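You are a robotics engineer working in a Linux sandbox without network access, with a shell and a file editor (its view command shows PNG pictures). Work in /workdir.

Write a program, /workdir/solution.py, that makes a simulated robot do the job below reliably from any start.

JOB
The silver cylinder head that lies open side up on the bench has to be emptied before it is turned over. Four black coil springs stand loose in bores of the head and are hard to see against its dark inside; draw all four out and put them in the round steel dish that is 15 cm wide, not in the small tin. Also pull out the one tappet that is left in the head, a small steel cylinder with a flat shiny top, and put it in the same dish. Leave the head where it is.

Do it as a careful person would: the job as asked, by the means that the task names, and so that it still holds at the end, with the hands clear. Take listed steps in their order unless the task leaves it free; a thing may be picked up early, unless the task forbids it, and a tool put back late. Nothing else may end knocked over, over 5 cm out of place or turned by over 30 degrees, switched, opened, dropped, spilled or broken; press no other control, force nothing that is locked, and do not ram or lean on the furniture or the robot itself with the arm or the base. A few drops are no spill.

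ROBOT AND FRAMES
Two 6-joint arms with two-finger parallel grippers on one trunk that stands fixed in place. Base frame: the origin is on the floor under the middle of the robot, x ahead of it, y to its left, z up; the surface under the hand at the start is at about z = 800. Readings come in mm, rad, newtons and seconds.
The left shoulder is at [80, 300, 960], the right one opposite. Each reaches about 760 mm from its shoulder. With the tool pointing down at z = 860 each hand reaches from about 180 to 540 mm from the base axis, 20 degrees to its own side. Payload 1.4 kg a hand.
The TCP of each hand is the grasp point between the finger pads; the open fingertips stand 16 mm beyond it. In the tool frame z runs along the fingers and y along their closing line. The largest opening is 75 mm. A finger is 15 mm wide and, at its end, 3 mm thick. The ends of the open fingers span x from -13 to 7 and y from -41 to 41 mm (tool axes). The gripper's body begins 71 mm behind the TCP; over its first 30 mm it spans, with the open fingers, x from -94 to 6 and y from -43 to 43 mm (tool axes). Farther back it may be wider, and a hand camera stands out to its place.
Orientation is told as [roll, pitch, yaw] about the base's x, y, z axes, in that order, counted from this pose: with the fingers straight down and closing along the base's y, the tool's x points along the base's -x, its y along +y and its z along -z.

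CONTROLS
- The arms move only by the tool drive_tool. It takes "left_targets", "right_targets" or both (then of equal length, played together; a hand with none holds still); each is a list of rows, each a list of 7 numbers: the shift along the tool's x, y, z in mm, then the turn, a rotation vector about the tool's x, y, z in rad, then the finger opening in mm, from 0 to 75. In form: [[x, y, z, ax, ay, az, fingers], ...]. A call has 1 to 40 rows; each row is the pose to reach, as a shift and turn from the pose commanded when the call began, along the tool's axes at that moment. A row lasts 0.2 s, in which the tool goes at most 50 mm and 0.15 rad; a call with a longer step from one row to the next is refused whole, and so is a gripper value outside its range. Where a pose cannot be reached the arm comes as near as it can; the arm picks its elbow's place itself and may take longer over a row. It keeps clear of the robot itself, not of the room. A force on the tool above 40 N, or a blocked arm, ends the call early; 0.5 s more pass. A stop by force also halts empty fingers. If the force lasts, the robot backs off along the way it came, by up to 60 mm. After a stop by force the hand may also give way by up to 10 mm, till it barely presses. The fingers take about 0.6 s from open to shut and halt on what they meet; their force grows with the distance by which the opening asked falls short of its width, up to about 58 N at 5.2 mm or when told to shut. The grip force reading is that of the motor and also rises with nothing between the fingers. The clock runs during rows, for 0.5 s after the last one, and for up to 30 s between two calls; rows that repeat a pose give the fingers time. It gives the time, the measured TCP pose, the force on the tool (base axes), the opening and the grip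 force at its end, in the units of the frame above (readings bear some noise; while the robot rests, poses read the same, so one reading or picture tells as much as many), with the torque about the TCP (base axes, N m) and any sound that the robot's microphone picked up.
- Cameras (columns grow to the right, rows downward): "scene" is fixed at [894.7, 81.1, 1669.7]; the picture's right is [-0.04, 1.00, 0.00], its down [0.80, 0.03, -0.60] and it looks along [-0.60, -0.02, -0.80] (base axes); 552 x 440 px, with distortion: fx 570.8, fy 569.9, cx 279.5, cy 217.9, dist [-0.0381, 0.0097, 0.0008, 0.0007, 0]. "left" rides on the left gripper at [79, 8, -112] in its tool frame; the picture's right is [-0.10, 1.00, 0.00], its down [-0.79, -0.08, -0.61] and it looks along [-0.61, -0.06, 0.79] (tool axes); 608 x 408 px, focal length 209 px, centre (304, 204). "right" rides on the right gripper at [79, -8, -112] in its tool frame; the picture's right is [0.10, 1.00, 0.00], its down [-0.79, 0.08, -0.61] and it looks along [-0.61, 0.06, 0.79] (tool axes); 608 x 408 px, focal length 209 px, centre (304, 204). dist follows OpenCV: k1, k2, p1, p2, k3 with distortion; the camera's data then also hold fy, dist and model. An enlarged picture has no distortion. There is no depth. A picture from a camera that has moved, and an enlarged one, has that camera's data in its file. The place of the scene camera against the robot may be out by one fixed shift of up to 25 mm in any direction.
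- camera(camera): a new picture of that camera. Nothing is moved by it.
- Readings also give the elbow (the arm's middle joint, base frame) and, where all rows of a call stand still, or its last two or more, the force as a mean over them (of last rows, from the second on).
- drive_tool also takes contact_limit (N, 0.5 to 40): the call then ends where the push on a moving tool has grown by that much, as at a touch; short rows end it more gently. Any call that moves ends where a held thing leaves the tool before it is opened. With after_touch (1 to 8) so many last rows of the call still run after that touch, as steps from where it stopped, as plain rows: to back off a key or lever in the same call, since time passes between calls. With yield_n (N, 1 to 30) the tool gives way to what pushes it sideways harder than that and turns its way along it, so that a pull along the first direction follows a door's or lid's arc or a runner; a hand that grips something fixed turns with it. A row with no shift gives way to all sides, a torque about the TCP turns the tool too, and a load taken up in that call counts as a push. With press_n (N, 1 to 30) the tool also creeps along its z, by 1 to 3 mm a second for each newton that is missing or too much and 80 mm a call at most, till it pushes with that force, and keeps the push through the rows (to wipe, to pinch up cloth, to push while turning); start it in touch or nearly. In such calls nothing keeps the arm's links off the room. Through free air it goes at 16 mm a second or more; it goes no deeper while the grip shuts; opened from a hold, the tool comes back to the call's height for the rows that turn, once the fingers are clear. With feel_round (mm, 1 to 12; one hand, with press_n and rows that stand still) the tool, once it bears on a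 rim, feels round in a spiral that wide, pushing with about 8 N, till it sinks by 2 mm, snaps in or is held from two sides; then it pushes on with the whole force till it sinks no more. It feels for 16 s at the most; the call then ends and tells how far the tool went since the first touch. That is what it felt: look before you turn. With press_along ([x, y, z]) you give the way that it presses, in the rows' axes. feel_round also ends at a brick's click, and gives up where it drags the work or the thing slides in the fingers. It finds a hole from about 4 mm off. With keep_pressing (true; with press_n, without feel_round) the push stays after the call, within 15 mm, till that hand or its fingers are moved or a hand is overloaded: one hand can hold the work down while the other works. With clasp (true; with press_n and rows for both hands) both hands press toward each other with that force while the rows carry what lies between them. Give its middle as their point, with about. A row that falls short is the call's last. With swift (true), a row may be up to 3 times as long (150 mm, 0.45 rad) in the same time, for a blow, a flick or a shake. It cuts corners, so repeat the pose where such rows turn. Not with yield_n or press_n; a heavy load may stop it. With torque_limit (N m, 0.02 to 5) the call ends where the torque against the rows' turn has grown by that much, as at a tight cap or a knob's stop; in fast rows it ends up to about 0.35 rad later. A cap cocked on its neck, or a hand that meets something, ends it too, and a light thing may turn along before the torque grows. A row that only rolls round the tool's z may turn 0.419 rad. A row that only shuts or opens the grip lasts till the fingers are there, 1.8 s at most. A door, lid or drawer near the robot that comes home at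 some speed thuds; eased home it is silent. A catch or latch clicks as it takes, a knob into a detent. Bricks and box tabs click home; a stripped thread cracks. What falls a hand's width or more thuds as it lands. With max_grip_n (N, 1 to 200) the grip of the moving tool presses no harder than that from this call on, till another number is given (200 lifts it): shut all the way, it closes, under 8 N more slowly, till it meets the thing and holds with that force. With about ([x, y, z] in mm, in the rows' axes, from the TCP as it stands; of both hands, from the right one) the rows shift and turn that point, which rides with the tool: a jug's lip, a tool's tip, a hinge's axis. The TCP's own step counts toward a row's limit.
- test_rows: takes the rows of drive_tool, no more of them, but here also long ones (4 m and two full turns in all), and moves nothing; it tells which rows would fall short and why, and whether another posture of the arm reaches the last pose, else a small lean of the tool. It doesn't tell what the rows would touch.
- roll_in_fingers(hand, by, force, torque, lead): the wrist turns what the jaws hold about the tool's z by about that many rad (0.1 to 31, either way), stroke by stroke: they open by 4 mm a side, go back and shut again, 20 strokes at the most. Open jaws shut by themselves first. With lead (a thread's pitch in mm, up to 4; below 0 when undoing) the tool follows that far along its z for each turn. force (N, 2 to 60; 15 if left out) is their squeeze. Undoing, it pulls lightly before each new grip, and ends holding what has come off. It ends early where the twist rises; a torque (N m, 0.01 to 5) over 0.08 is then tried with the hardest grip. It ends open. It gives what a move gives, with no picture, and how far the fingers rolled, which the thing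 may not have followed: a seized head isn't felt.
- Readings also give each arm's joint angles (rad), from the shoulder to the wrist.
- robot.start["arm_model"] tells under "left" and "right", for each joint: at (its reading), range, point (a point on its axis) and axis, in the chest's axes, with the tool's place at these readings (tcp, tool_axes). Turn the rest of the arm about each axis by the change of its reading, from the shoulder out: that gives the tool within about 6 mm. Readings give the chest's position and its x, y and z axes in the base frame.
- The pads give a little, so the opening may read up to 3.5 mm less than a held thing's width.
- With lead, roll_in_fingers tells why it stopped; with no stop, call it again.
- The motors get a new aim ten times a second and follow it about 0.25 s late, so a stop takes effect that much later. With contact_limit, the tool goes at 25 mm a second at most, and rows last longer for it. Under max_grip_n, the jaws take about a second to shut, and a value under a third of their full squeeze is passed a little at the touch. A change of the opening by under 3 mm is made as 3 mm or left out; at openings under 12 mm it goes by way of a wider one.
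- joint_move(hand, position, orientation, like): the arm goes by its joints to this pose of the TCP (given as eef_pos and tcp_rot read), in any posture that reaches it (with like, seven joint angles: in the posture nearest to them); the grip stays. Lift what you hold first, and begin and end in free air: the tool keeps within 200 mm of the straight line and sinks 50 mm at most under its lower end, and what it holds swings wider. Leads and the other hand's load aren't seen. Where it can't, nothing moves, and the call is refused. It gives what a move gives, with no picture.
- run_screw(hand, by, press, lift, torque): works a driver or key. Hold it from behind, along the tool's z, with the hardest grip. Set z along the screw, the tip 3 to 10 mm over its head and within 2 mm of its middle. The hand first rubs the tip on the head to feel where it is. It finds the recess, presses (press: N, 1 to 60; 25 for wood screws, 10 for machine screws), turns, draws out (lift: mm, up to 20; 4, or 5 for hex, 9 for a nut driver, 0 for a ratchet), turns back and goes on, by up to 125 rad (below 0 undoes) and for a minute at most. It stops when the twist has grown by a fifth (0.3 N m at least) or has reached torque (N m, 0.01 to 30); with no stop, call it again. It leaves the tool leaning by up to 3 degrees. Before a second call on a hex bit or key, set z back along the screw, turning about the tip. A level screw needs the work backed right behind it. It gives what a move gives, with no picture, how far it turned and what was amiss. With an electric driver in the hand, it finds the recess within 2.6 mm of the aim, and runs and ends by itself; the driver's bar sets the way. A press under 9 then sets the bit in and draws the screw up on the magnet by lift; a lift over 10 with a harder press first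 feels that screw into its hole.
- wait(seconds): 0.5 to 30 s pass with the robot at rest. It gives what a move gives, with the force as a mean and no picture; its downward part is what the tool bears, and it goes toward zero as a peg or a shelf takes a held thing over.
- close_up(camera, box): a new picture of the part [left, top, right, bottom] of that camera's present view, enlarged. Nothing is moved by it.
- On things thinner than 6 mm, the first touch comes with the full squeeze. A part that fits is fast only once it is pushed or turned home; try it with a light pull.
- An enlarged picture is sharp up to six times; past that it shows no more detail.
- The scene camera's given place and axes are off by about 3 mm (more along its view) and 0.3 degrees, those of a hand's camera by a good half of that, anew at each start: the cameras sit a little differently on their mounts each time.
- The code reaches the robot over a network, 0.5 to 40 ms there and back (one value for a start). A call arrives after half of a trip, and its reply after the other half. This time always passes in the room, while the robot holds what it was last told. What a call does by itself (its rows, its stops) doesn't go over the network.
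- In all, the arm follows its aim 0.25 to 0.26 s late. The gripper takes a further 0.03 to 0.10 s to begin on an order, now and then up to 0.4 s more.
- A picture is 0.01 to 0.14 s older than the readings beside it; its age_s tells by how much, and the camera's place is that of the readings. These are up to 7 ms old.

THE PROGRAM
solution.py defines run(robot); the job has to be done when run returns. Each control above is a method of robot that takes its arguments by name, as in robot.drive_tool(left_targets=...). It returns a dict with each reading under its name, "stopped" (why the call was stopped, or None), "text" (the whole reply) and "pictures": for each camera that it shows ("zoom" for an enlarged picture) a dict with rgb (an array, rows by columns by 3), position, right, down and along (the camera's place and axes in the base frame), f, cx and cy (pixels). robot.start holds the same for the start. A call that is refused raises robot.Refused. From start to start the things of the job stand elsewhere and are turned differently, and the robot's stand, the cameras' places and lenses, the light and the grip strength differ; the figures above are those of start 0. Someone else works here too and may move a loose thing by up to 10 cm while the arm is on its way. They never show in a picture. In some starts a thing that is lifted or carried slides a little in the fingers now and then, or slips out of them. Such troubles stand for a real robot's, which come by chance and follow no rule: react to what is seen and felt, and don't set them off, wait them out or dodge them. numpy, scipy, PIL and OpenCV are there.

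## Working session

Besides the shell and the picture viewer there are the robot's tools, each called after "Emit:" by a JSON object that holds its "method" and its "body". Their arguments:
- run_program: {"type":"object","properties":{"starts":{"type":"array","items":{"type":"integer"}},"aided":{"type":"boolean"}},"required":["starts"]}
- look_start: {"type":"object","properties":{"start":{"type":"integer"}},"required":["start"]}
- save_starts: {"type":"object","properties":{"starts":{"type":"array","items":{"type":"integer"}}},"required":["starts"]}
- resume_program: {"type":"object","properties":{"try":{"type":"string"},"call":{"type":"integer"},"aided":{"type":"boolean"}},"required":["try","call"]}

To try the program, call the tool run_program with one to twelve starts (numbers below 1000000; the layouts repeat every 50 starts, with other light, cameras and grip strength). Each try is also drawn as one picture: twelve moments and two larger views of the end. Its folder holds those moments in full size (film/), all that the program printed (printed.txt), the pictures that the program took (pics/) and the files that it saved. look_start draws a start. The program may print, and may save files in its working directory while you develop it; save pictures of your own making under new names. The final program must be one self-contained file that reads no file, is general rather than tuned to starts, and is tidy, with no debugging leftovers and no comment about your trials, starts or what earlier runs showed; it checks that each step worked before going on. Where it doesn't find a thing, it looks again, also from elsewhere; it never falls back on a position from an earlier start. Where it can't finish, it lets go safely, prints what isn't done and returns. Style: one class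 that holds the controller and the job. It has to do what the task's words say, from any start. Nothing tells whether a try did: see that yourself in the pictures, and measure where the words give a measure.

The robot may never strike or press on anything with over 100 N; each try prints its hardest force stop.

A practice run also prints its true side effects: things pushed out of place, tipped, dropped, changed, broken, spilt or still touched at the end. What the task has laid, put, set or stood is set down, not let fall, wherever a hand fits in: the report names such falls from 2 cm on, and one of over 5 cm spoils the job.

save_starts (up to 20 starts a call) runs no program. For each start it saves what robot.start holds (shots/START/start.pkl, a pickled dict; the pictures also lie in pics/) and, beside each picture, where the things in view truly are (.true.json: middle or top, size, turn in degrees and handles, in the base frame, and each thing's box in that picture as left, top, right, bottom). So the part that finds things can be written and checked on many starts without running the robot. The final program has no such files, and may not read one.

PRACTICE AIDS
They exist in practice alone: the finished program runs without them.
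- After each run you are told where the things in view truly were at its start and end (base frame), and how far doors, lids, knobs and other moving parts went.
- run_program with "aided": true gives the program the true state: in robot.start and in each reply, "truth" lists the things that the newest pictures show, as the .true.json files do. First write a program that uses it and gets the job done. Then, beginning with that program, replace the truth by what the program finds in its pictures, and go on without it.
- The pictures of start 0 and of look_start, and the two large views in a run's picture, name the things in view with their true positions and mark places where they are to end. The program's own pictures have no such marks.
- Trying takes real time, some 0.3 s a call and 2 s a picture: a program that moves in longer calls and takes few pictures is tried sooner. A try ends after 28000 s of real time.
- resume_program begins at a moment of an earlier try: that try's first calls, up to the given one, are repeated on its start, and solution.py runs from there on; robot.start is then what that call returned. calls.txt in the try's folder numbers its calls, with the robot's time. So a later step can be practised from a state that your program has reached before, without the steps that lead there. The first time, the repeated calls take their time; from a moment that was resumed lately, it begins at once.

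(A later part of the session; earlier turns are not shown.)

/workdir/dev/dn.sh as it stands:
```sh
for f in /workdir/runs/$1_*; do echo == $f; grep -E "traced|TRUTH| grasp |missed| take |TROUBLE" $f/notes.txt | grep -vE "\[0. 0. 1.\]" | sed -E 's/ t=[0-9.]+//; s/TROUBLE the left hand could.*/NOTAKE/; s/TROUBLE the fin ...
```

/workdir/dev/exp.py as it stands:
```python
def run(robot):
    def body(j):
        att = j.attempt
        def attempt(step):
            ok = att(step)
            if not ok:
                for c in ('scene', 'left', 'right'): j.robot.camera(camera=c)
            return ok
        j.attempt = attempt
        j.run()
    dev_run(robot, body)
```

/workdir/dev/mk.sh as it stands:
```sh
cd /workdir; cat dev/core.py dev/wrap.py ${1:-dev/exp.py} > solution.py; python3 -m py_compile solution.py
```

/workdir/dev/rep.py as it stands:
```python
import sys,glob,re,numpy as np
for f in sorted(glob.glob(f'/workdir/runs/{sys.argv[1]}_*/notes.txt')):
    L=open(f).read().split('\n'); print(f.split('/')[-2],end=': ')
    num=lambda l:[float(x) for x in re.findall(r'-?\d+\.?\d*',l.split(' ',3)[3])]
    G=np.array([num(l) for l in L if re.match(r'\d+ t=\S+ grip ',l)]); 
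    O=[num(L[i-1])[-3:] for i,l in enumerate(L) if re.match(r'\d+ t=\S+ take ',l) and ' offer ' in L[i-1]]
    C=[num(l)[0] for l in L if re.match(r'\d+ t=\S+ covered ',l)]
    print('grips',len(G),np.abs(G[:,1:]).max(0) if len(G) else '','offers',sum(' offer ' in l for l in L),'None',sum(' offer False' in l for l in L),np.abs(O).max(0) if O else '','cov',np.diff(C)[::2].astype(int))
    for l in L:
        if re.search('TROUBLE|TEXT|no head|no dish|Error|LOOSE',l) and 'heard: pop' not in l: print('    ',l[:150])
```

Emit:
{"method": "run_program", "body": {"starts": [212,213,216], "aided": true}}

```text
start 212: the program ran to its end; ended at 958 s after 628 calls; force stops 0; side effects: spring was dropped, not set down; valve spring was let fall 24 cm into its place; picture: runs/033_start212/film.png
truly, at the start (base frame, mm): valve spring middle [483.0, -196.0, 916.0], turned -90.0 degrees; spring dish top [561.0, 285.0, 814.0], turned -121.0 degrees; valve spring middle [483.0, -142.0, 916.0], turned -90.0 degrees; valve spring middle [483.0, -108.0, 916.0], turned -90.0 degrees; valve spring middle [483.0, -56.0, 916.0], turned -90.0 degrees; number one tappet middle [482.0, -21.0, 907.0], turned -90.0 degrees; spring dish middle [561.0, 285.0, 821.0], turned -121.0 degrees; twin-cam cylinder head middle [488.0, -170.0, 880.0], turned -90.0 degrees; cotton rag middle [751.0, 557.0, 817.0], its own corners [[822.0, 660.0, 801.0], [843.0, 517.0, 801.0], [763.0, 592.0, 847.0], [615.0, 662.0, 801.0]], 23% lying open
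truly, at the end (base frame, mm): valve spring middle [550.0, 246.0, 835.0], turned -47.0 degrees; spring dish top [561.0, 285.0, 814.0], turned -121.0 degrees; valve spring middle [603.0, -139.0, 921.0], turned -164.0 degrees; valve spring middle [593.0, 308.0, 835.0], turned -91.0 degrees; valve spring middle [593.0, 262.0, 835.0], turned -152.0 degrees; number one tappet middle [559.0, 323.0, 826.0], turned -109.0 degrees; twin-cam cylinder head middle [488.0, -170.0, 880.0], turned -90.0 degrees; spring dish middle [561.0, 285.0, 821.0], turned -121.0 degrees; stripped engine middle [858.0, -428.0, 1102.0], turned -115.0 degrees
truly, parts that move: flywheel turns from 0 (shut) to 360 (open) degrees: -0 at the start, -0 to -0 on the way, -0 at the end
Setback: test drop
Setback: test drop
Setback: test drop
Setback: the cylinder head is not where it was
Setback: the fingers did not get hold of a spring
Setback: no spring is to be seen within the fingers' reach
Setback: no spring is to be seen within the fingers' reach
Setback: no spring is to be seen within the fingers' reach
Setback: no spring is to be seen within the fingers' reach
Setback: no spring is to be seen within the fingers' reach
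Setback: no spring is to be seen within the fingers' reach
Setback: no spring is to be seen within the fingers' reach
Setback: no spring is to be seen within the fingers' reach
Setback: no spring is to be seen within the fingers' reach
Setback: no spring is to be seen within the fingers' reach
Setback: no spring is to be seen within the fingers' reach
Setback: no spring is to be seen within the fingers' reach
Setback: no spring is to be seen within the fingers' reach
Not done. Not seen in the dish: spring.

start 213: the program ran to its end; ended at 1255 s after 903 calls; force stops 0; side effects: none; picture: runs/033_start213/film.png
truly, at the start (base frame, mm): valve spring middle [533.0, -196.0, 916.0], turned -90.0 degrees; spring dish top [615.0, 299.0, 814.0], turned 129.0 degrees; valve spring middle [533.0, -142.0, 916.0], turned -90.0 degrees; valve spring middle [533.0, -108.0, 916.0], turned -90.0 degrees; valve spring middle [533.0, -56.0, 916.0], turned -90.0 degrees; number one tappet middle [532.0, -21.0, 907.0], turned -90.0 degrees; spring dish middle [615.0, 299.0, 821.0], turned 129.0 degrees; twin-cam cylinder head middle [538.0, -170.0, 880.0], turned -90.0 degrees
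truly, at the end (base frame, mm): valve spring middle [630.0, 261.0, 835.0], turned -180.0 degrees; spring dish top [615.0, 299.0, 814.0], turned 129.0 degrees; valve spring middle [637.0, 324.0, 835.0], turned 2.0 degrees; valve spring middle [510.0, -124.0, 919.0], turned 0.0 degrees; valve spring middle [646.0, 280.0, 835.0], turned 0.0 degrees; number one tappet middle [611.0, 337.0, 826.0], turned -118.0 degrees; twin-cam cylinder head middle [538.0, -170.0, 880.0], turned -90.0 degrees; spring dish middle [615.0, 299.0, 821.0], turned 129.0 degrees
truly, parts that move: flywheel turns from 0 (shut) to 360 (open) degrees: -0 at the start, -0 to -0 on the way, -0 at the end
Setback: test drop
Setback: test drop
Setback: the fingers did not get hold of a spring
Setback: test drop
Setback: test drop
Setback: the left hand could not take the spring over
Setback: no spring is to be seen within the fingers' reach
Setback: the fingers did not get hold of a spring
Setback: no spring is to be seen within the fingers' reach
Setback: no spring is to be seen within the fingers' reach
Setback: no spring is to be seen within the fingers' reach
Setback: no spring is to be seen within the fingers' reach
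Setback: no spring is to be seen within the fingers' reach
Setback: no spring is to be seen within the fingers' reach
Setback: no spring is to be seen within the fingers' reach
Setback: no spring is to be seen within the fingers' reach
Setback: no spring is to be seen within the fingers' reach
Setback: no spring is to be seen within the fingers' reach
Not done. Not seen in the dish: spring.

start 216: the program ran to its end; ended at 806 s after 524 calls; force stops 0; side effects: none; picture: runs/033_start216/film.png
truly, at the start (base frame, mm): valve spring middle [483.0, -146.0, 916.0], turned -90.0 degrees; spring dish top [427.0, 333.0, 814.0], turned 1.0 degrees; valve spring middle [483.0, -92.0, 916.0], turned -90.0 degrees; valve spring middle [483.0, -58.0, 916.0], turned -90.0 degrees; valve spring middle [483.0, -6.0, 916.0], turned -90.0 degrees; number one tappet middle [482.0, 29.0, 907.0], turned -90.0 degrees; spring dish middle [427.0, 333.0, 821.0], turned 1.0 degrees; twin-cam cylinder head middle [488.0, -120.0, 880.0], turned -90.0 degrees
truly, at the end (base frame, mm): valve spring middle [419.0, 368.0, 835.0], turned 7.0 degrees; spring dish top [427.0, 333.0, 814.0], turned 1.0 degrees; valve spring middle [426.0, 294.0, 835.0], turned -148.0 degrees; valve spring middle [456.0, 359.0, 835.0], turned -120.0 degrees; valve spring middle [456.0, 313.0, 835.0], turned -35.0 degrees; number one tappet middle [402.0, 331.0, 826.0], turned -109.0 degrees; spring dish middle [427.0, 333.0, 821.0], turned 1.0 degrees; twin-cam cylinder head middle [488.0, -120.0, 880.0], turned -90.0 degrees; stripped engine middle [858.0, -378.0, 1102.0], turned -115.0 degrees
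truly, parts that move: flywheel turns from 0 (shut) to 360 (open) degrees: -0 at the start, -0 to -0 on the way, -0 at the end
Setback: test drop
Setback: test drop
Setback: test drop
Setback: test drop
Setback: the fingers did not get hold of a spring
Done: all five parts are in the dish.
```

```bash
cd /workdir; bash dev/dn.sh 033; grep -nE "TEXT|STOP" runs/033_start212/notes.txt | grep -v pop | head
```

```text
== /workdir/runs/033_start212
43 DROP
60 traced 6 [10.7 6.3 0.6] [0.02 0. 1. ] 0.19;60 TRUTH [([10, 6, 0], 0)];60 grasp 6 2.38 0.45 0.47;96 take 22.80 22.80;141 DROP
160 traced 5 [ 2.6 -5.8 -10.2] [ 0.23 -0.97 0.01] 0.07;160 TRUTH [([1, -4, -10], 90)];160 grasp 5 -3.60 0.70 -0.89;195 take 21.60 21.60;244 DROP
265 traced 3 [ 28.2 3.7 -17.5] [-0.59 -0.08 0.8 ] 0.11;265 TRUTH [([36, 7, -24], 133), ([120, 57, -8], 103)];265 grasp 3 -1.16 1.10 0.46;272 TROUBLE the cylinder head is not where it was;291 traced 3 [ 28.6 3.8 -16.9] [-0.57 -0.1 0.81] 0.10;291 TRUTH [([36, 7, -24], 133), ([120, 57, -8], 103)];291 grasp 3 -0.72 0.95 0.33;307 missed 0.00;308 NOHOLD;327 traced 3 [ 29.8 6.5 -18.3] [-0.66 -0.03 0.75] 0.09;327 TRUTH [([35, 7, -25], 134), ([120, 57, -8], 103)];327 grasp 3 -2.16 0.50 -0.47;360 take 21.60 21.30;444 take 26.70 26.70;     13 475 TROUBLE no spring is to be seen within the fingers' reach;

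== /workdir/runs/033_start213
42 DROP
60 traced 6 [ 7.7 -1.8 -11.1] [ 0.93 -0.28 0.24] 0.14;60 TRUTH [([7, -2, -11], 79)];60 grasp 6 -3.54 0.85 -0.97;100 take 21.80 21.10;144 DROP
163 traced 5 [ -8.8 2.2 -14.8] [-0.55 -0.34 0.76] 0.00;163 TRUTH [([-22, -18, -11], 90)];183 missed 0.00;184 NOHOLD;203 traced 5 [ -6.9 -5. -14.4] [-0.18 0.93 0.32] 0.00;203 TRUTH [([-22, -15, -11], 90)];226 DROP
245 traced 4 [11.1 1.4 -9.5] [0.99 0.08 0.09] 0.16;245 TRUTH [([11, 2, -9], 89), ([-23, 21, -11], 90)];245 grasp 4 -1.50 0.70 -1.00;303 take 22.10 21.40;339 traced 5 [ -9.5 0.4 -13.8] [-0.55 -0.35 0.76] -0.01;339 TRUTH [([-23, -15, -11], 90)];367 DROP
384 traced 3 [-14.5 4.2 -1.8] [-0.45 -0.18 0.88] 0.11;384 TRUTH [([-21, 0, -1], 12), ([-23, 72, -11], 90)];384 grasp 3 1.96 0.80 0.30;433 NOTAKE;455 take 23.40 21.40;492 traced 5 [ -6.7 -5.3 -15.1] [-0.12 0.95 0.29] -0.02;492 TRUTH [([-23, -15, -11], 90)];542 take 26.40 26.40;578 traced 5 [ -6.9 -5.2 -14.5] [-0.13 0.95 0.29] -0.01;578 TRUTH [([-23, -15, -11], 90)];588 TROUBLE no spring is to be seen within the fingers' reach;605 traced 5 [ -8.3 -3.6 -13.7] [-0.69 -0.18 0.7 ] -0.03;605 TRUTH [([-23, -15, -11], 90)];625 missed 0.00;626 NOHOLD;645 traced 5 [ -9.5 -3.8 -12.3] [-0.69 -0.18 0.71] -0.03;645 TRUTH [([-23, -15, -11], 90)];655 TROUBLE no spring is to be seen within the fingers' reach;672 traced 5 [ -9.2 -6. -11.3] [-0.18 0.93 0.32] -0.02;672 TRUTH [([-23, -15, -11], 90)];682 TROUBLE no spring is to be seen within the fingers' reach;699 traced 5 [-10.4 -3.4 -13.1] [-0.68 -0.21 0.7 

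== /workdir/runs/033_start216
43 DROP
60 traced 6 [ -6.6 5.2 -11.3] [-0.66 0.62 0.43] 0.09;60 TRUTH [([-8, 6, -11], 61)];60 grasp 6 -4.92 0.30 -1.16;108 take 22.00 21.20;153 DROP
172 traced 5 [12.4 4.3 0.1] [-0. 0.02 1. ] 0.18;172 TRUTH [([11, 4, 0], 0)];172 grasp 5 2.36 0.45 0.46;204 take 22.30 22.30;249 DROP
268 traced 4 [21.3 16. -0.3] [ 0.25 -0.01 0.97] 0.17;268 TRUTH [([20, 16, 0], 15)];268 grasp 4 2.28 0.45 0.66;299 take 23.00 23.00;350 DROP
371 traced 3 [ 8.5 2.5 -11.8] [0.79 0.29 0.53] 0.11;371 TRUTH [([7, 2, -12], 67)];371 grasp 3 -4.37 0.60 1.40;388 missed 0.00;389 NOHOLD;408 traced 3 [ 11. -5.7 -10.6] [0.57 0.82 0.05] 0.12;408 TRUTH [([10, -5, -10], 90)];408 grasp 3 0.37 0.85 -0.78;439 take 22.00 21.60;499 take 26.30 26.60;

86:196 TEXT heard: thud
```

View /workdir/runs/033_start212/film.png

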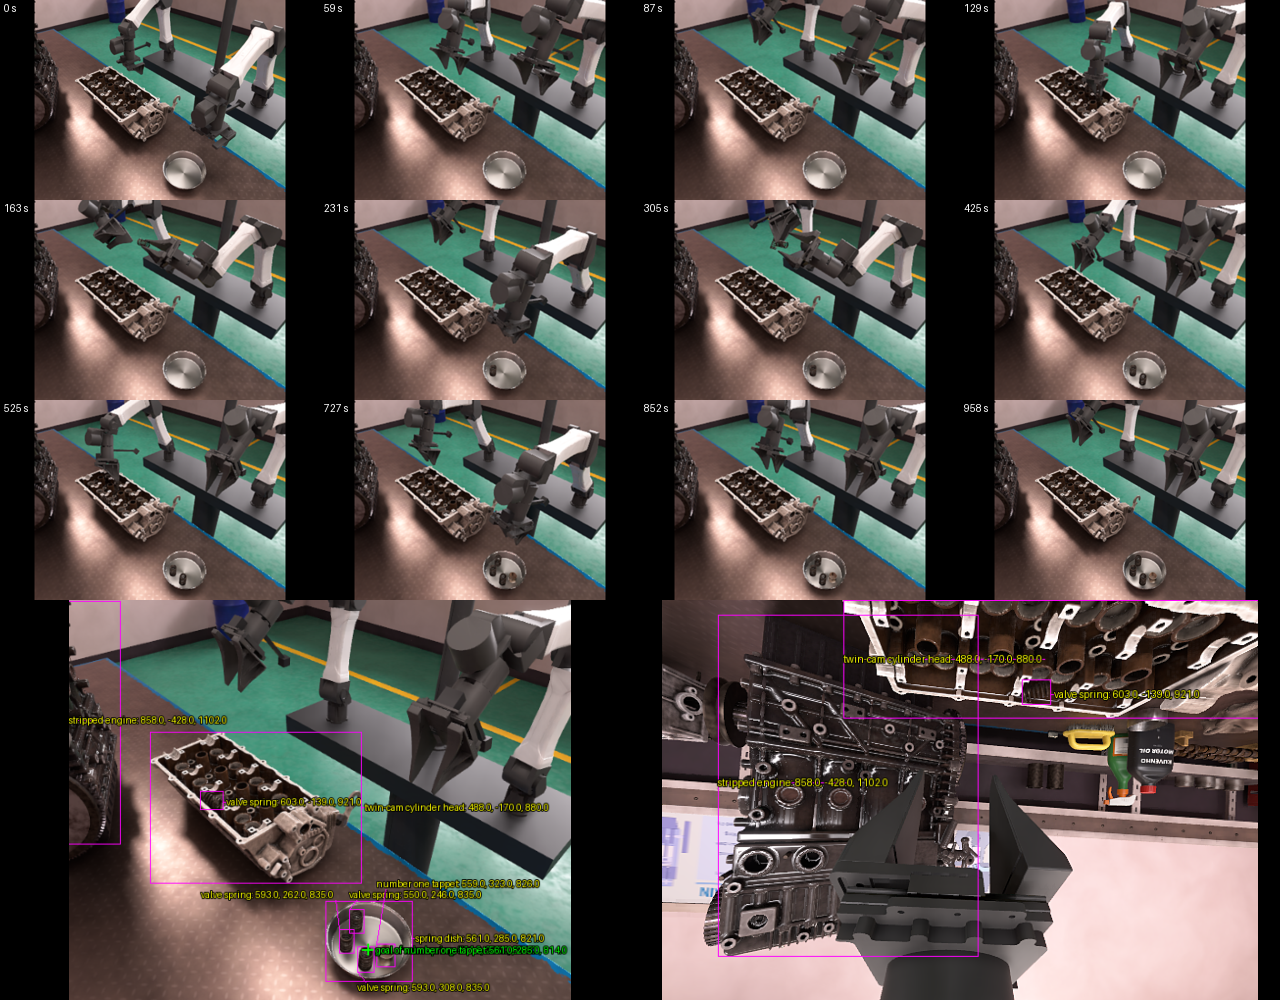

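```bash
cd /workdir; bash dev/mk.sh; tail -15 solution.py | head -3; sed -n '/^141 /,/^200 /p' runs/033_start212/notes.txt | grep -vE "anchor|hover" | cut -c1-170 | head -40
```

```text
    finally:
        open('notes.txt', 'w').write('\n'.join(spy.lines) + '\n'); pickle.dump(spy.log, open('log.pkl', 'wb'))
def true_things(job, name):
141 t=226.5 TROUBLE test drop
160 t=254.4 traced 5 [  2.6  -5.8 -10.2] [ 0.23 -0.97  0.01] 0.07
160 t=254.4 TRUTH [([0, -87, -14], 0), ([0, -38, -14], 0), ([1, -4, -10], 90)]
160 t=254.4 grasp 5 -3.60 0.70 [-0.95 -0.23 -0.21] [ 0.23 -0.97  0.01] -0.89
172 t=283.4 down [ 1.2 -0.5 24.7] [3.4 0.  1.8]
173 t=284.5 down [-0.5 -0.2  9.3] [ 2.2 -0.3  1.8]
174 t=285.4 down [0.8 0.5 5.9] [ 0.9 -0.8  1.7]
175 t=286.4 down [0.57 0.7  0.51] [ 2.9 -1.   2.9]
176 t=287.5 grip 21.60 [-2.9  1.1  1.4]
185 t=306.0 offer [ 0.9 -4.1 -3.1] [-25.  -24.4  -1.4]
188 t=308.8 offer [ 2.4 -4.4 -2.1] [-12.   -5.1   1. ]
191 t=311.0 offer [ 1.7 -3.8 -2.9] [-2.6 -2.7 -0.4]
194 t=312.9 offer [ 2.1 -3.9 -2.3] [1.26 0.11 0.23]
195 t=314.4 take 21.60 21.60
196 TEXT heard: thud
203 t=330.1 covered 714.00
203 t=330.1 spot [587.4 307.9 834.5] 0.70
207 t=337.6 lower [ 1.8 -0.2 44.2] [-0.4 -0.4  3.2]
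208 t=339.5 lower [0.4 1.2 8.3] [0.8 0.  1.8]
209 t=340.4 lower [0.23 0.57 0.17] [1.2 0.7 1.7]
216 t=350.1 covered 1435.25
221 t=359.6 bores [(3, 'spring', [0.0, 0.0, 1.0]), (7, 'tappet', [0.0, 0.0, 1.0])]
226 t=364.7 bores [(3, 'spring', [0.0, 0.0, 1.0]), (7, 'tappet', [0.0, 0.0, 1.0])]
226 t=364.7 grasp 3 2.24 0.45 [-0.39  0.92  0.  ] [0. 0. 1.] 0.45
237 t=378.1 down [ 0.3 -0.4 19. ] [-0.3 -0.4  1.9]
238 t=379.0 down [-0.2  1.   9.6] [ 0.9 -0.7  2.5]
239 t=379.9 down [-0.13 -0.19  1.92] [1.4 0.1 3.6]
240 t=380.6 down [0.12 0.49 0.72] [0.6 1.  2.6]
241 t=381.8 grip 23.10 [0.84 0.8  1.  ]
244 t=386.4 TROUBLE test drop
265 t=415.0 traced 3 [ 28.2   3.7 -17.5] [-0.59 -0.08  0.8 ] 0.11
265 t=415.0 TRUTH [([36, 7, -24], 133), ([120, 57, -8], 103)]
265 t=415.0 grasp 3 -1.16 1.10 [-0.18  0.98 -0.03] [-0.59 -0.08  0.8 ] 0.46
272 t=430.5 no head 89.76 0.18
272 t=430.5 TROUBLE the cylinder head is not where it was
291 t=454.6 traced 3 [ 28.6   3.8 -16.9] [-0.57 -0.1   0.81] 0.10
291 t=454.6 TRUTH [([36, 7, -24], 133), ([120, 57, -8], 103)]
291 t=454.6 grasp 3 -0.72 0.95 [-0.15  0.99  0.01] [-0.57 -0.1   0.81] 0.33
303 t=476.9 down [ 1.4 -1.  23.9] [-1.   0.5  2.5]
304 t=478.1 down [1.1 0.3 8.5] [-0.1  0.   2.5]
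```

Emit:
{"method": "run_program", "body": {"starts": [218,219,220,222,226,228,231,233], "aided": true}}

```text
start 218: the program ran to its end; ended at 515 s after 325 calls; force stops 0; side effects: none; picture: runs/034_start218/film.png
truly, at the start (base frame, mm): valve spring middle [583.0, -196.0, 916.0], turned -90.0 degrees; spring dish top [705.0, 200.0, 814.0], turned 60.0 degrees; valve spring middle [583.0, -142.0, 916.0], turned -90.0 degrees; valve spring middle [583.0, -108.0, 916.0], turned -90.0 degrees; valve spring middle [583.0, -56.0, 916.0], turned -90.0 degrees; number one tappet middle [582.0, -21.0, 907.0], turned -90.0 degrees; twin-cam cylinder head middle [588.0, -170.0, 880.0], turned -90.0 degrees; spring dish middle [705.0, 200.0, 821.0], turned 60.0 degrees
truly, at the end (base frame, mm): valve spring middle [713.0, 237.0, 835.0], turned -163.0 degrees; spring dish top [705.0, 200.0, 814.0], turned 60.0 degrees; valve spring middle [695.0, 163.0, 835.0], turned -171.0 degrees; valve spring middle [744.0, 217.0, 835.0], turned 171.0 degrees; valve spring middle [743.0, 172.0, 835.0], turned -167.0 degrees; number one tappet middle [678.0, 206.0, 826.0], turned -129.0 degrees; twin-cam cylinder head middle [588.0, -170.0, 880.0], turned -90.0 degrees; spring dish middle [705.0, 200.0, 821.0], turned 60.0 degrees
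truly, parts that move: degreaser bottle trigger turns from 0 (shut) to 20 (open) degrees: -0 at the start, -0 to -0 on the way, -0 at the end; flywheel turns from 0 (shut) to 360 (open) degrees: -0 at the start, -0 to -0 on the way, -0 at the end
Done: all five parts are in the dish.

start 219: the program ran to its end; ended at 528 s after 336 calls; force stops 0; side effects: none; picture: runs/034_start219/film.png
truly, at the start (base frame, mm): valve spring middle [533.0, -196.0, 916.0], turned -90.0 degrees; spring dish top [469.0, 282.0, 814.0], turned -110.0 degrees; valve spring middle [533.0, -142.0, 916.0], turned -90.0 degrees; valve spring middle [533.0, -108.0, 916.0], turned -90.0 degrees; valve spring middle [533.0, -56.0, 916.0], turned -90.0 degrees; number one tappet middle [532.0, -21.0, 907.0], turned -90.0 degrees; spring dish middle [469.0, 282.0, 821.0], turned -110.0 degrees; twin-cam cylinder head middle [538.0, -170.0, 880.0], turned -90.0 degrees
truly, at the end (base frame, mm): valve spring middle [467.0, 319.0, 835.0], turned -160.0 degrees; spring dish top [469.0, 282.0, 814.0], turned -110.0 degrees; valve spring middle [462.0, 243.0, 835.0], turned 178.0 degrees; valve spring middle [503.0, 302.0, 835.0], turned -137.0 degrees; valve spring middle [499.0, 258.0, 835.0], turned -168.0 degrees; number one tappet middle [444.0, 284.0, 826.0], turned -113.0 degrees; spring dish middle [469.0, 282.0, 821.0], turned -110.0 degrees; twin-cam cylinder head middle [538.0, -170.0, 880.0], turned -90.0 degrees
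truly, parts that move: flywheel turns from 0 (shut) to 360 (open) degrees: -0 at the start, -0 to -0 on the way, -0 at the end
Done: all five parts are in the dish.

start 220: the program ran to its end; ended at 513 s after 328 calls; force stops 0; side effects: none; picture: runs/034_start220/film.png
truly, at the start (base frame, mm): valve spring middle [583.0, -246.0, 916.0], turned -90.0 degrees; spring dish top [671.0, 249.0, 814.0], turned -142.0 degrees; valve spring middle [583.0, -192.0, 916.0], turned -90.0 degrees; valve spring middle [583.0, -158.0, 916.0], turned -90.0 degrees; valve spring middle [583.0, -106.0, 916.0], turned -90.0 degrees; number one tappet middle [582.0, -71.0, 907.0], turned -90.0 degrees; twin-cam cylinder head middle [588.0, -220.0, 880.0], turned -90.0 degrees; spring dish middle [671.0, 249.0, 821.0], turned -142.0 degrees
truly, at the end (base frame, mm): valve spring middle [675.0, 286.0, 835.0], turned 177.0 degrees; spring dish top [671.0, 249.0, 814.0], turned -142.0 degrees; valve spring middle [664.0, 211.0, 835.0], turned -176.0 degrees; valve spring middle [708.0, 268.0, 835.0], turned 174.0 degrees; valve spring middle [700.0, 224.0, 835.0], turned -165.0 degrees; number one tappet middle [645.0, 252.0, 826.0], turned -124.0 degrees; twin-cam cylinder head middle [588.0, -220.0, 880.0], turned -90.0 degrees; spring dish middle [671.0, 249.0, 821.0], turned -142.0 degrees
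truly, parts that move: degreaser bottle trigger turns from 0 (shut) to 20 (open) degrees: -0 at the start, -0 to -0 on the way, -0 at the end; flywheel turns from 0 (shut) to 360 (open) degrees: -0 at the start, -0 to -0 on the way, -0 at the end
Done: all five parts are in the dish.

start 222: the program ran to its end; ended at 535 s after 340 calls; force stops 0; side effects: none; picture: runs/034_start222/film.png
truly, at the start (base frame, mm): valve spring middle [483.0, -196.0, 916.0], turned -90.0 degrees; spring dish top [538.0, 267.0, 814.0], turned 132.0 degrees; valve spring middle [483.0, -142.0, 916.0], turned -90.0 degrees; valve spring middle [483.0, -108.0, 916.0], turned -90.0 degrees; valve spring middle [483.0, -56.0, 916.0], turned -90.0 degrees; number one tappet middle [482.0, -21.0, 907.0], turned -90.0 degrees; spring dish middle [538.0, 267.0, 821.0], turned 132.0 degrees; twin-cam cylinder head middle [488.0, -170.0, 880.0], turned -90.0 degrees; cotton rag middle [751.0, 557.0, 817.0], its own corners [[822.0, 660.0, 801.0], [843.0, 517.0, 801.0], [763.0, 592.0, 847.0], [615.0, 662.0, 801.0]], 23% lying open
truly, at the end (base frame, mm): valve spring middle [536.0, 304.0, 835.0], turned -161.0 degrees; spring dish top [538.0, 267.0, 814.0], turned 132.0 degrees; valve spring middle [533.0, 229.0, 835.0], turned -163.0 degrees; valve spring middle [568.0, 288.0, 835.0], turned -139.0 degrees; valve spring middle [571.0, 244.0, 835.0], turned -163.0 degrees; number one tappet middle [505.0, 270.0, 826.0], turned -113.0 degrees; twin-cam cylinder head middle [488.0, -170.0, 880.0], turned -90.0 degrees; spring dish middle [538.0, 267.0, 821.0], turned 132.0 degrees; stripped engine middle [858.0, -428.0, 1102.0], turned -115.0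 degrees
truly, parts that move: flywheel turns from 0 (shut) to 360 (open) degrees: -0 at the start, -0 to -0 on the way, -0 at the end
Done: all five parts are in the dish.

start 226: the program ran to its end; ended at 525 s after 330 calls; force stops 0; side effects: none; picture: runs/034_start226/film.png
truly, at the start (base frame, mm): valve spring middle [533.0, -196.0, 916.0], turned -90.0 degrees; spring dish top [514.0, 210.0, 814.0], turned -57.0 degrees; valve spring middle [533.0, -142.0, 916.0], turned -90.0 degrees; valve spring middle [533.0, -108.0, 916.0], turned -90.0 degrees; valve spring middle [533.0, -56.0, 916.0], turned -90.0 degrees; number one tappet middle [532.0, -21.0, 907.0], turned -90.0 degrees; spring dish middle [514.0, 210.0, 821.0], turned -57.0 degrees; twin-cam cylinder head middle [538.0, -170.0, 880.0], turned -90.0 degrees
truly, at the end (base frame, mm): valve spring middle [518.0, 248.0, 835.0], turned -169.0 degrees; spring dish top [514.0, 210.0, 814.0], turned -57.0 degrees; valve spring middle [503.0, 174.0, 835.0], turned -174.0 degrees; valve spring middle [555.0, 227.0, 835.0], turned -146.0 degrees; valve spring middle [543.0, 187.0, 835.0], turned -173.0 degrees; number one tappet middle [490.0, 216.0, 826.0], turned -128.0 degrees; spring dish middle [514.0, 210.0, 821.0], turned -57.0 degrees; twin-cam cylinder head middle [538.0, -170.0, 880.0], turned -90.0 degrees
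truly, parts that move: flywheel turns from 0 (shut) to 360 (open) degrees: -0 at the start, -0 to -0 on the way, -0 at the end
Done: all five parts are in the dish.

start 228: the program ran to its end; ended at 558 s after 354 calls; force stops 0; side effects: none; picture: runs/034_start228/film.png
truly, at the start (base frame, mm): valve spring middle [533.0, -146.0, 916.0], turned -90.0 degrees; spring dish top [687.0, 289.0, 814.0], turned 75.0 degrees; valve spring middle [533.0, -92.0, 916.0], turned -90.0 degrees; valve spring middle [533.0, -58.0, 916.0], turned -90.0 degrees; valve spring middle [533.0, -6.0, 916.0], turned -90.0 degrees; number one tappet middle [532.0, 29.0, 907.0], turned -90.0 degrees; twin-cam cylinder head middle [538.0, -120.0, 880.0], turned -90.0 degrees; spring dish middle [687.0, 289.0, 821.0], turned 75.0 degrees
truly, at the end (base frame, mm): valve spring middle [689.0, 326.0, 835.0], turned -158.0 degrees; spring dish top [687.0, 289.0, 814.0], turned 76.0 degrees; valve spring middle [685.0, 250.0, 835.0], turned -163.0 degrees; valve spring middle [721.0, 311.0, 835.0], turned -135.0 degrees; valve spring middle [702.0, 288.0, 835.0], turned -161.0 degrees; number one tappet middle [659.0, 289.0, 826.0], turned -118.0 degrees; twin-cam cylinder head middle [538.0, -120.0, 880.0], turned -90.0 degrees; spring dish middle [687.0, 289.0, 821.0], turned 76.0 degrees
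truly, parts that move: flywheel turns from 0 (shut) to 360 (open) degrees: -0 at the start, -0 to -0 on the way, -0 at the end; degreaser bottle trigger turns from 0 (shut) to 20 (open) degrees: -0 at the start, -0 to -0 on the way, -0 at the end
Setback: stopped in row 9 (left hand): the arm was blocked; the commanded pose is now the measured one
Done: all five parts are in the dish.

start 231: the program ran to its end; ended at 520 s after 332 calls; force stops 0; side effects: none; picture: runs/034_start231/film.png
truly, at the start (base frame, mm): valve spring middle [533.0, -246.0, 916.0], turned -90.0 degrees; spring dish top [615.0, 220.0, 814.0], turned -171.0 degrees; valve spring middle [533.0, -192.0, 916.0], turned -90.0 degrees; valve spring middle [533.0, -158.0, 916.0], turned -90.0 degrees; valve spring middle [533.0, -106.0, 916.0], turned -90.0 degrees; number one tappet middle [532.0, -71.0, 907.0], turned -90.0 degrees; twin-cam cylinder head middle [538.0, -220.0, 880.0], turned -90.0 degrees; spring dish middle [615.0, 220.0, 821.0], turned -171.0 degrees
truly, at the end (base frame, mm): valve spring middle [618.0, 257.0, 835.0], turned 174.0 degrees; spring dish top [615.0, 220.0, 814.0], turned -171.0 degrees; valve spring middle [606.0, 183.0, 835.0], turned 180.0 degrees; valve spring middle [651.0, 237.0, 835.0], turned 173.0 degrees; valve spring middle [644.0, 195.0, 835.0], turned -168.0 degrees; number one tappet middle [589.0, 225.0, 826.0], turned -122.0 degrees; twin-cam cylinder head middle [538.0, -220.0, 880.0], turned -90.0 degrees; spring dish middle [615.0, 220.0, 821.0], turned -171.0 degrees
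truly, parts that move: flywheel turns from 0 (shut) to 360 (open) degrees: -0 at the start, -0 to -0 on the way, -0 at the end
Done: all five parts are in the dish.

start 233: the program ran to its end; ended at 789 s after 557 calls; force stops 0; side effects: none; picture: runs/034_start233/film.png
truly, at the start (base frame, mm): valve spring middle [533.0, -196.0, 916.0], turned -90.0 degrees; spring dish top [636.0, 295.0, 814.0], turned -132.0 degrees; valve spring middle [533.0, -142.0, 916.0], turned -90.0 degrees; valve spring middle [533.0, -108.0, 916.0], turned -90.0 degrees; valve spring middle [533.0, -56.0, 916.0], turned -90.0 degrees; number one tappet middle [532.0, -21.0, 907.0], turned -90.0 degrees; twin-cam cylinder head middle [538.0, -170.0, 880.0], turned -90.0 degrees; spring dish middle [636.0, 295.0, 821.0], turned -132.0 degrees
truly, at the end (base frame, mm): valve spring middle [635.0, 333.0, 835.0], turned -157.0 degrees; spring dish top [636.0, 295.0, 814.0], turned -132.0 degrees; valve spring middle [631.0, 256.0, 835.0], turned -170.0 degrees; valve spring middle [671.0, 315.0, 835.0], turned -135.0 degrees; valve spring middle [671.0, 273.0, 835.0], turned -166.0 degrees; number one tappet middle [533.0, -21.0, 919.0], turned -113.0 degrees; twin-cam cylinder head middle [538.0, -170.0, 880.0], turned -90.0 degrees; spring dish middle [636.0, 295.0, 821.0], turned -132.0 degrees
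truly, parts that move: flywheel turns from 0 (shut) to 360 (open) degrees: -0 at the start, -0 to -0 on the way, -0 at the end
Setback: a tappet slipped out of the right hand
Setback: the fingers did not get hold of a tappet
Setback: the fingers did not get hold of a tappet
Setback: the fingers did not get hold of a tappet
Setback: the fingers did not get hold of a tappet
Setback: the fingers did not get hold of a tappet
Setback: no tappet is to be seen within the fingers' reach
Setback: no tappet is to be seen within the fingers' reach
Setback: no tappet is to be seen within the fingers' reach
Setback: no tappet is to be seen within the fingers' reach
Setback: no tappet is to be seen within the fingers' reach
Setback: no tappet is to be seen within the fingers' reach
Setback: no tappet is to be seen within the fingers' reach
Setback: no tappet is to be seen within the fingers' reach
Not done. Not seen in the dish: tappet.
```

```bash
cd /workdir; python3 dev/rep.py 034; echo; grep -n "TROUBLE" runs/034_start233/notes.txt | head -3; n=$(grep -n "slipped" runs/034_start233/notes.txt | head -1 | cut -d: -f1); sed -n "$((n-14)),$((n+60))p" runs/034_start233/notes.txt | grep -v anchor | cut -c1-150
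```

```text
034_start218: grips 5 [0.99 0.56 2.8 ] offers 17 None 0 [1.59 2.8  0.5 ] cov [ 382  563 1107  569 1043]
034_start219: grips 5 [0.88 0.55 1.63] offers 20 None 0 [2.   1.91 1.58] cov [ 771  745 1253 1259 1170]
034_start220: grips 5 [1.   0.65 2.4 ] offers 17 None 0 [1.99 1.91 0.88] cov [ 692  622  997  987 1224]
034_start222: grips 5 [0.7  0.32 1.73] offers 19 None 0 [2.4  2.7  0.86] cov [ 713  885 1179 1097 1175]
034_start226: grips 5 [0.61 0.8  2.7 ] offers 17 None 0 [1.93 1.18 0.96] cov [ 750  592 1375 1155 1170]
034_start228: grips 5 [1.1 0.8 2.5] offers 18 None 0 [2.3 3.1 1.8] cov [ 646 1682 1161 1095 -496]
     326 TEXT stops so far: 1
     326 TEXT stopped in row 9 (left hand): the arm was blocked; the commanded pose is now the measured one
     326 t=512.9 TROUBLE stopped in row 9 (left hand): the arm was blocked; the commanded pose is now the measured one
     330 TEXT stops so far: 1
     331 TEXT stops so far: 1
     332 TEXT stops so far: 1
     333 TEXT stops so far: 1
     334 TEXT stops so far: 1
     335 TEXT stops so far: 1
     336 TEXT stops so far: 1
     338 TEXT stops so far: 1
     340 TEXT stops so far: 1
     341 TEXT stops so far: 1
     343 TEXT stops so far: 1
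     344 TEXT stops so far: 1
     345 TEXT stops so far: 1
     346 TEXT stops so far: 1
     347 TEXT stops so far: 1
     348 TEXT stops so far: 1
     349 TEXT stops so far: 1
     351 TEXT stops so far: 1
     353 TEXT stops so far: 1
     354 TEXT stops so far: 1
034_start231: grips 5 [1.46 0.48 0.86] offers 18 None 0 [2.7  1.94 2.1 ] cov [ 734  714 1107 1036 1214]
034_start233: grips 5 [0.84 0.51 1.75] offers 12 None 0 [2.6  1.86 0.79] cov [ 588  616 1068  503]
     281 TEXT stopped in row 7 (right hand): the held thing left the tool; the commanded pose is now the measured one
     281 t=441.3 TROUBLE a tappet slipped out of the right hand
     311 t=479.2 TROUBLE the fingers did not get hold of a tappet
     340 t=516.8 TROUBLE the fingers did not get hold of a tappet
     369 t=555.0 TROUBLE the fingers did not get hold of a tappet
     398 t=592.9 TROUBLE the fingers did not get hold of a tappet
     427 t=630.2 TROUBLE the fingers did not get hold of a tappet
     444 t=653.3 TROUBLE no tappet is to be seen within the fingers' reach
     459 t=671.5 TROUBLE no tappet is to be seen within the fingers' reach
     474 t=689.7 TROUBLE no tappet is to be seen within the fingers' reach
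     490 t=709.0 TROUBLE no tappet is to be seen within the fingers' reach
     505 t=727.2 TROUBLE no tappet is to be seen within the fingers' reach
     520 t=745.5 TROUBLE no tappet is to be seen within the fingers' reach
     535 t=763.4 TROUBLE no tappet is to be seen within the fingers' reach
     550 t=781.2 TROUBLE no tappet is to be seen within the fingers' reach

129:281 t=441.3 TROUBLE a tappet slipped out of the right hand
146:311 t=479.2 TROUBLE the fingers did not get hold of a tappet
161:340 t=516.8 TROUBLE the fingers did not get hold of a tappet
265 t=421.2 grasp 7 1.64 0.65 [-0.89  0.46  0.  ] [0. 0. 1.] 0.65
272 t=431.1 hover [ 2.   0.5 43.6] 24.91
275 t=433.3 hover [-0.4 -0.7 27.9] 24.91
276 t=435.1 down [-0.   0.1 25.2] [1.6 1.3 0.4]
277 t=436.4 down [0.3 0.4 6.7] [5.6 2.7 1.7]
278 t=437.1 down [-1.02 -0.44  1.42] [5.3 1.6 1. ]
279 t=437.9 down [-0.39 -0.02  1.57] [1.5 0.6 0.5]
280 TEXT heard: pop
280 t=439.0 grip 26.60 [-0.39  0.28  1.75]
281 STOP stopped in row 7 (right hand): the held thing left the tool; the commanded pose is now the measured one
281 TEXT stopped in row 7 (right hand): the held thing left the tool; the commanded pose is now the measured one
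281 t=441.3 TROUBLE a tappet slipped out of the right hand
293 t=460.0 bores [(7, 'tappet', [0.0, 0.0, 1.0])]
293 t=460.0 grasp 7 1.64 0.65 [-0.89  0.45  0.  ] [0. 0. 1.] 0.65
300 t=469.2 hover [ 2.6 -0.7 44.5] 24.91
303 t=471.6 hover [ 0.1 -1.9 26.1] 24.91
304 t=472.8 hover [-0.3 -1.3 26.2] 24.91
305 t=473.5 hover [-0.4 -0.1 27. ] 24.91
306 t=474.2 down [ 0.6  0.6 27.2] [-0.4 -1.2 -0.4]
307 t=475.6 down [1.4 1.3 8.4] [12.   3.5  3.3]
308 t=476.5 down [1.8 1.3 7. ] [5.9 2.4 2.9]
309 t=477.4 down [2.6 1.9 5.9] [4.2 1.9 4.4]
310 t=478.3 down [3.1 3.3 4.6] [-0.7 -1.5  4. ]
310 t=478.3 missed 34.40
311 t=479.2 TROUBLE the fingers did not get hold of a tappet
323 t=496.6 bores [(7, 'tappet', [0.0, 0.0, 1.0])]
323 t=496.6 grasp 7 1.43 0.70 [-0.95  0.3   0.  ] [0. 0. 1.] 0.70
330 t=506.8 hover [ 3.1 -0.8 44.9] 24.98
333 t=509.2 hover [ 1.2 -0.8 24.8] 24.98
334 t=510.5 hover [ 0.9 -0.1 25.1] 24.98
335 t=511.2 down [ 0.2 -0.1 24.4] [7.  1.9 2. ]
336 t=512.3 down [-0.2  0.   9.5] [6.5 2.4 0.4]
337 t=513.2 down [1.1 0.8 5.4] [ 6.4  1.8 -0.6]
338 t=514.1 down [1.16 0.56 0.46] [6.8 2.3 0.7]
339 t=515.3 missed 23.00
340 t=516.8 TROUBLE the fingers did not get hold of a tappet
352 t=534.4 bores [(7, 'tappet', [0.0, 0.0, 1.0])]
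352 t=534.4 grasp 7 1.17 0.80 [-0.99  0.15  0.  ] [0. 0. 1.] 0.80
359 t=545.7 hover [ 2.3 -1.8 39.1] 22.08
362 t=548.0 hover [-0.1 -1.9 25.3] 22.08
363 t=549.2 hover [-1.1  0.2 25.6] 22.08
364 t=550.0 down [ 0.6  1.  25.8] [3.1 0.5 1.3]
365 t=551.3 down [1.  0.8 7.7] [3.6 1.3 2.1]
366 t=552.0 down [-0.65  0.1   0.12] [8.6 2.  2.2]
367 t=552.7 down [-0.45 -0.1  -0.27] [4.6 1.2 2.1]
368 t=553.8 missed 23.30
369 t=555.0 TROUBLE the fingers did not get hold of a tappet
381 t=573.2 bores [(7, 'tappet', [0.0, 0.0, 1.0])]
381 t=573.2 grasp 7 1.15 0.80 [-0.89  0.45  0.  ] [0. 0. 1.] 0.80
388 t=583.1 hover [ 2.8 -1.6 42. ] 22.08
391 t=585.6 hover [ 1.2 -1.6 29.7] 22.08
392 t=586.7 hover [-0.4  0.7 28.3] 22.08
393 t=587.6 down [-0.   0.5 23.6] [ 0.6 -0.7  2. ]
394 t=588.8 down [-0.5  0.1 11.1] [0.9 0.8 2. ]
395 t=589.7 down [-0.   0.7  5.6] [ 0.7 -0.2  2.4]
396 t=590.6 down [0.47 0.14 0.27] [ 0.6 -0.3  2.3]
```

```bash
cd /workdir; n=$(grep -n "TROUBLE" runs/034_start228/notes.txt | head -1 | cut -d: -f1); sed -n "$((n-14)),$((n+16))p" runs/034_start228/notes.txt | cut -c1-190
```

```text
304 t=476.9 offer [-5.8 -8.3 -3.6] [-25.8 -16.7  -4.5]
307 t=479.4 offer [-5.5 -8.3 -4.1] [-9.7 -6.1  0.2]
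310 t=481.6 offer [-5.1 -8.3 -4.5] [-0.94 -1.17  0.74]
311 t=483.1 take 26.40 26.70
317 t=497.2 anchor left 80.86 0.54 [685.3 286.4 842. ] [-0.32 -0.1   0.  ] [-0.   0.2  0.1  4.2 -2.9  2.5]
319 t=498.7 covered 4532.75
319 t=498.7 spot [662.3 286.9 821.5] 0.70
322 t=502.5 anchor left 86.47 0.58 [687.4 287.4 840.7] [0.24 0.15 0.  ] [-0.   0.1  0.1  4.2 -3.   2.4]
323 t=505.5 lower [ 5.9 -0.7 41.7] [ 0.3 -1.1  3.3]
324 t=507.4 lower [28.3 -0.9 40.5] [ 6.2 -1.1  7.4]
325 t=510.0 lower [27.1 -0.8 38.2] [ 3.4 -1.5 11.5]
326 STOP stopped in row 9 (left hand): the arm was blocked; the commanded pose is now the measured one
326 TEXT stops so far: 1
326 TEXT stopped in row 9 (left hand): the arm was blocked; the commanded pose is now the measured one
326 t=512.9 TROUBLE stopped in row 9 (left hand): the arm was blocked; the commanded pose is now the measured one
330 TEXT stops so far: 1
331 TEXT stops so far: 1
332 TEXT stops so far: 1
333 TEXT stops so far: 1
334 TEXT stops so far: 1
335 TEXT stops so far: 1
336 TEXT stops so far: 1
337 t=533.8 anchor left 84.81 0.56 [685.3 286.6 842. ] [0.03 0.22 0.  ] [-0.   0.1  0.1  4.2 -3.   2.4]
338 TEXT stops so far: 1
339 t=535.4 covered 4036.50
339 t=535.4 spot [662.3 287.  821.5] 0.70
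340 TEXT stops so far: 1
341 TEXT stops so far: 1
342 t=539.2 anchor left 80.82 0.55 [687.6 287.5 840.3] [0.2  0.26 0.  ] [-0.   0.1  0.1  4.3 -3.   2.4]
343 TEXT stops so far: 1
343 t=541.7 lower [-0.9  0.3 31.8] [ 1.2 -0.9  0.8]
```

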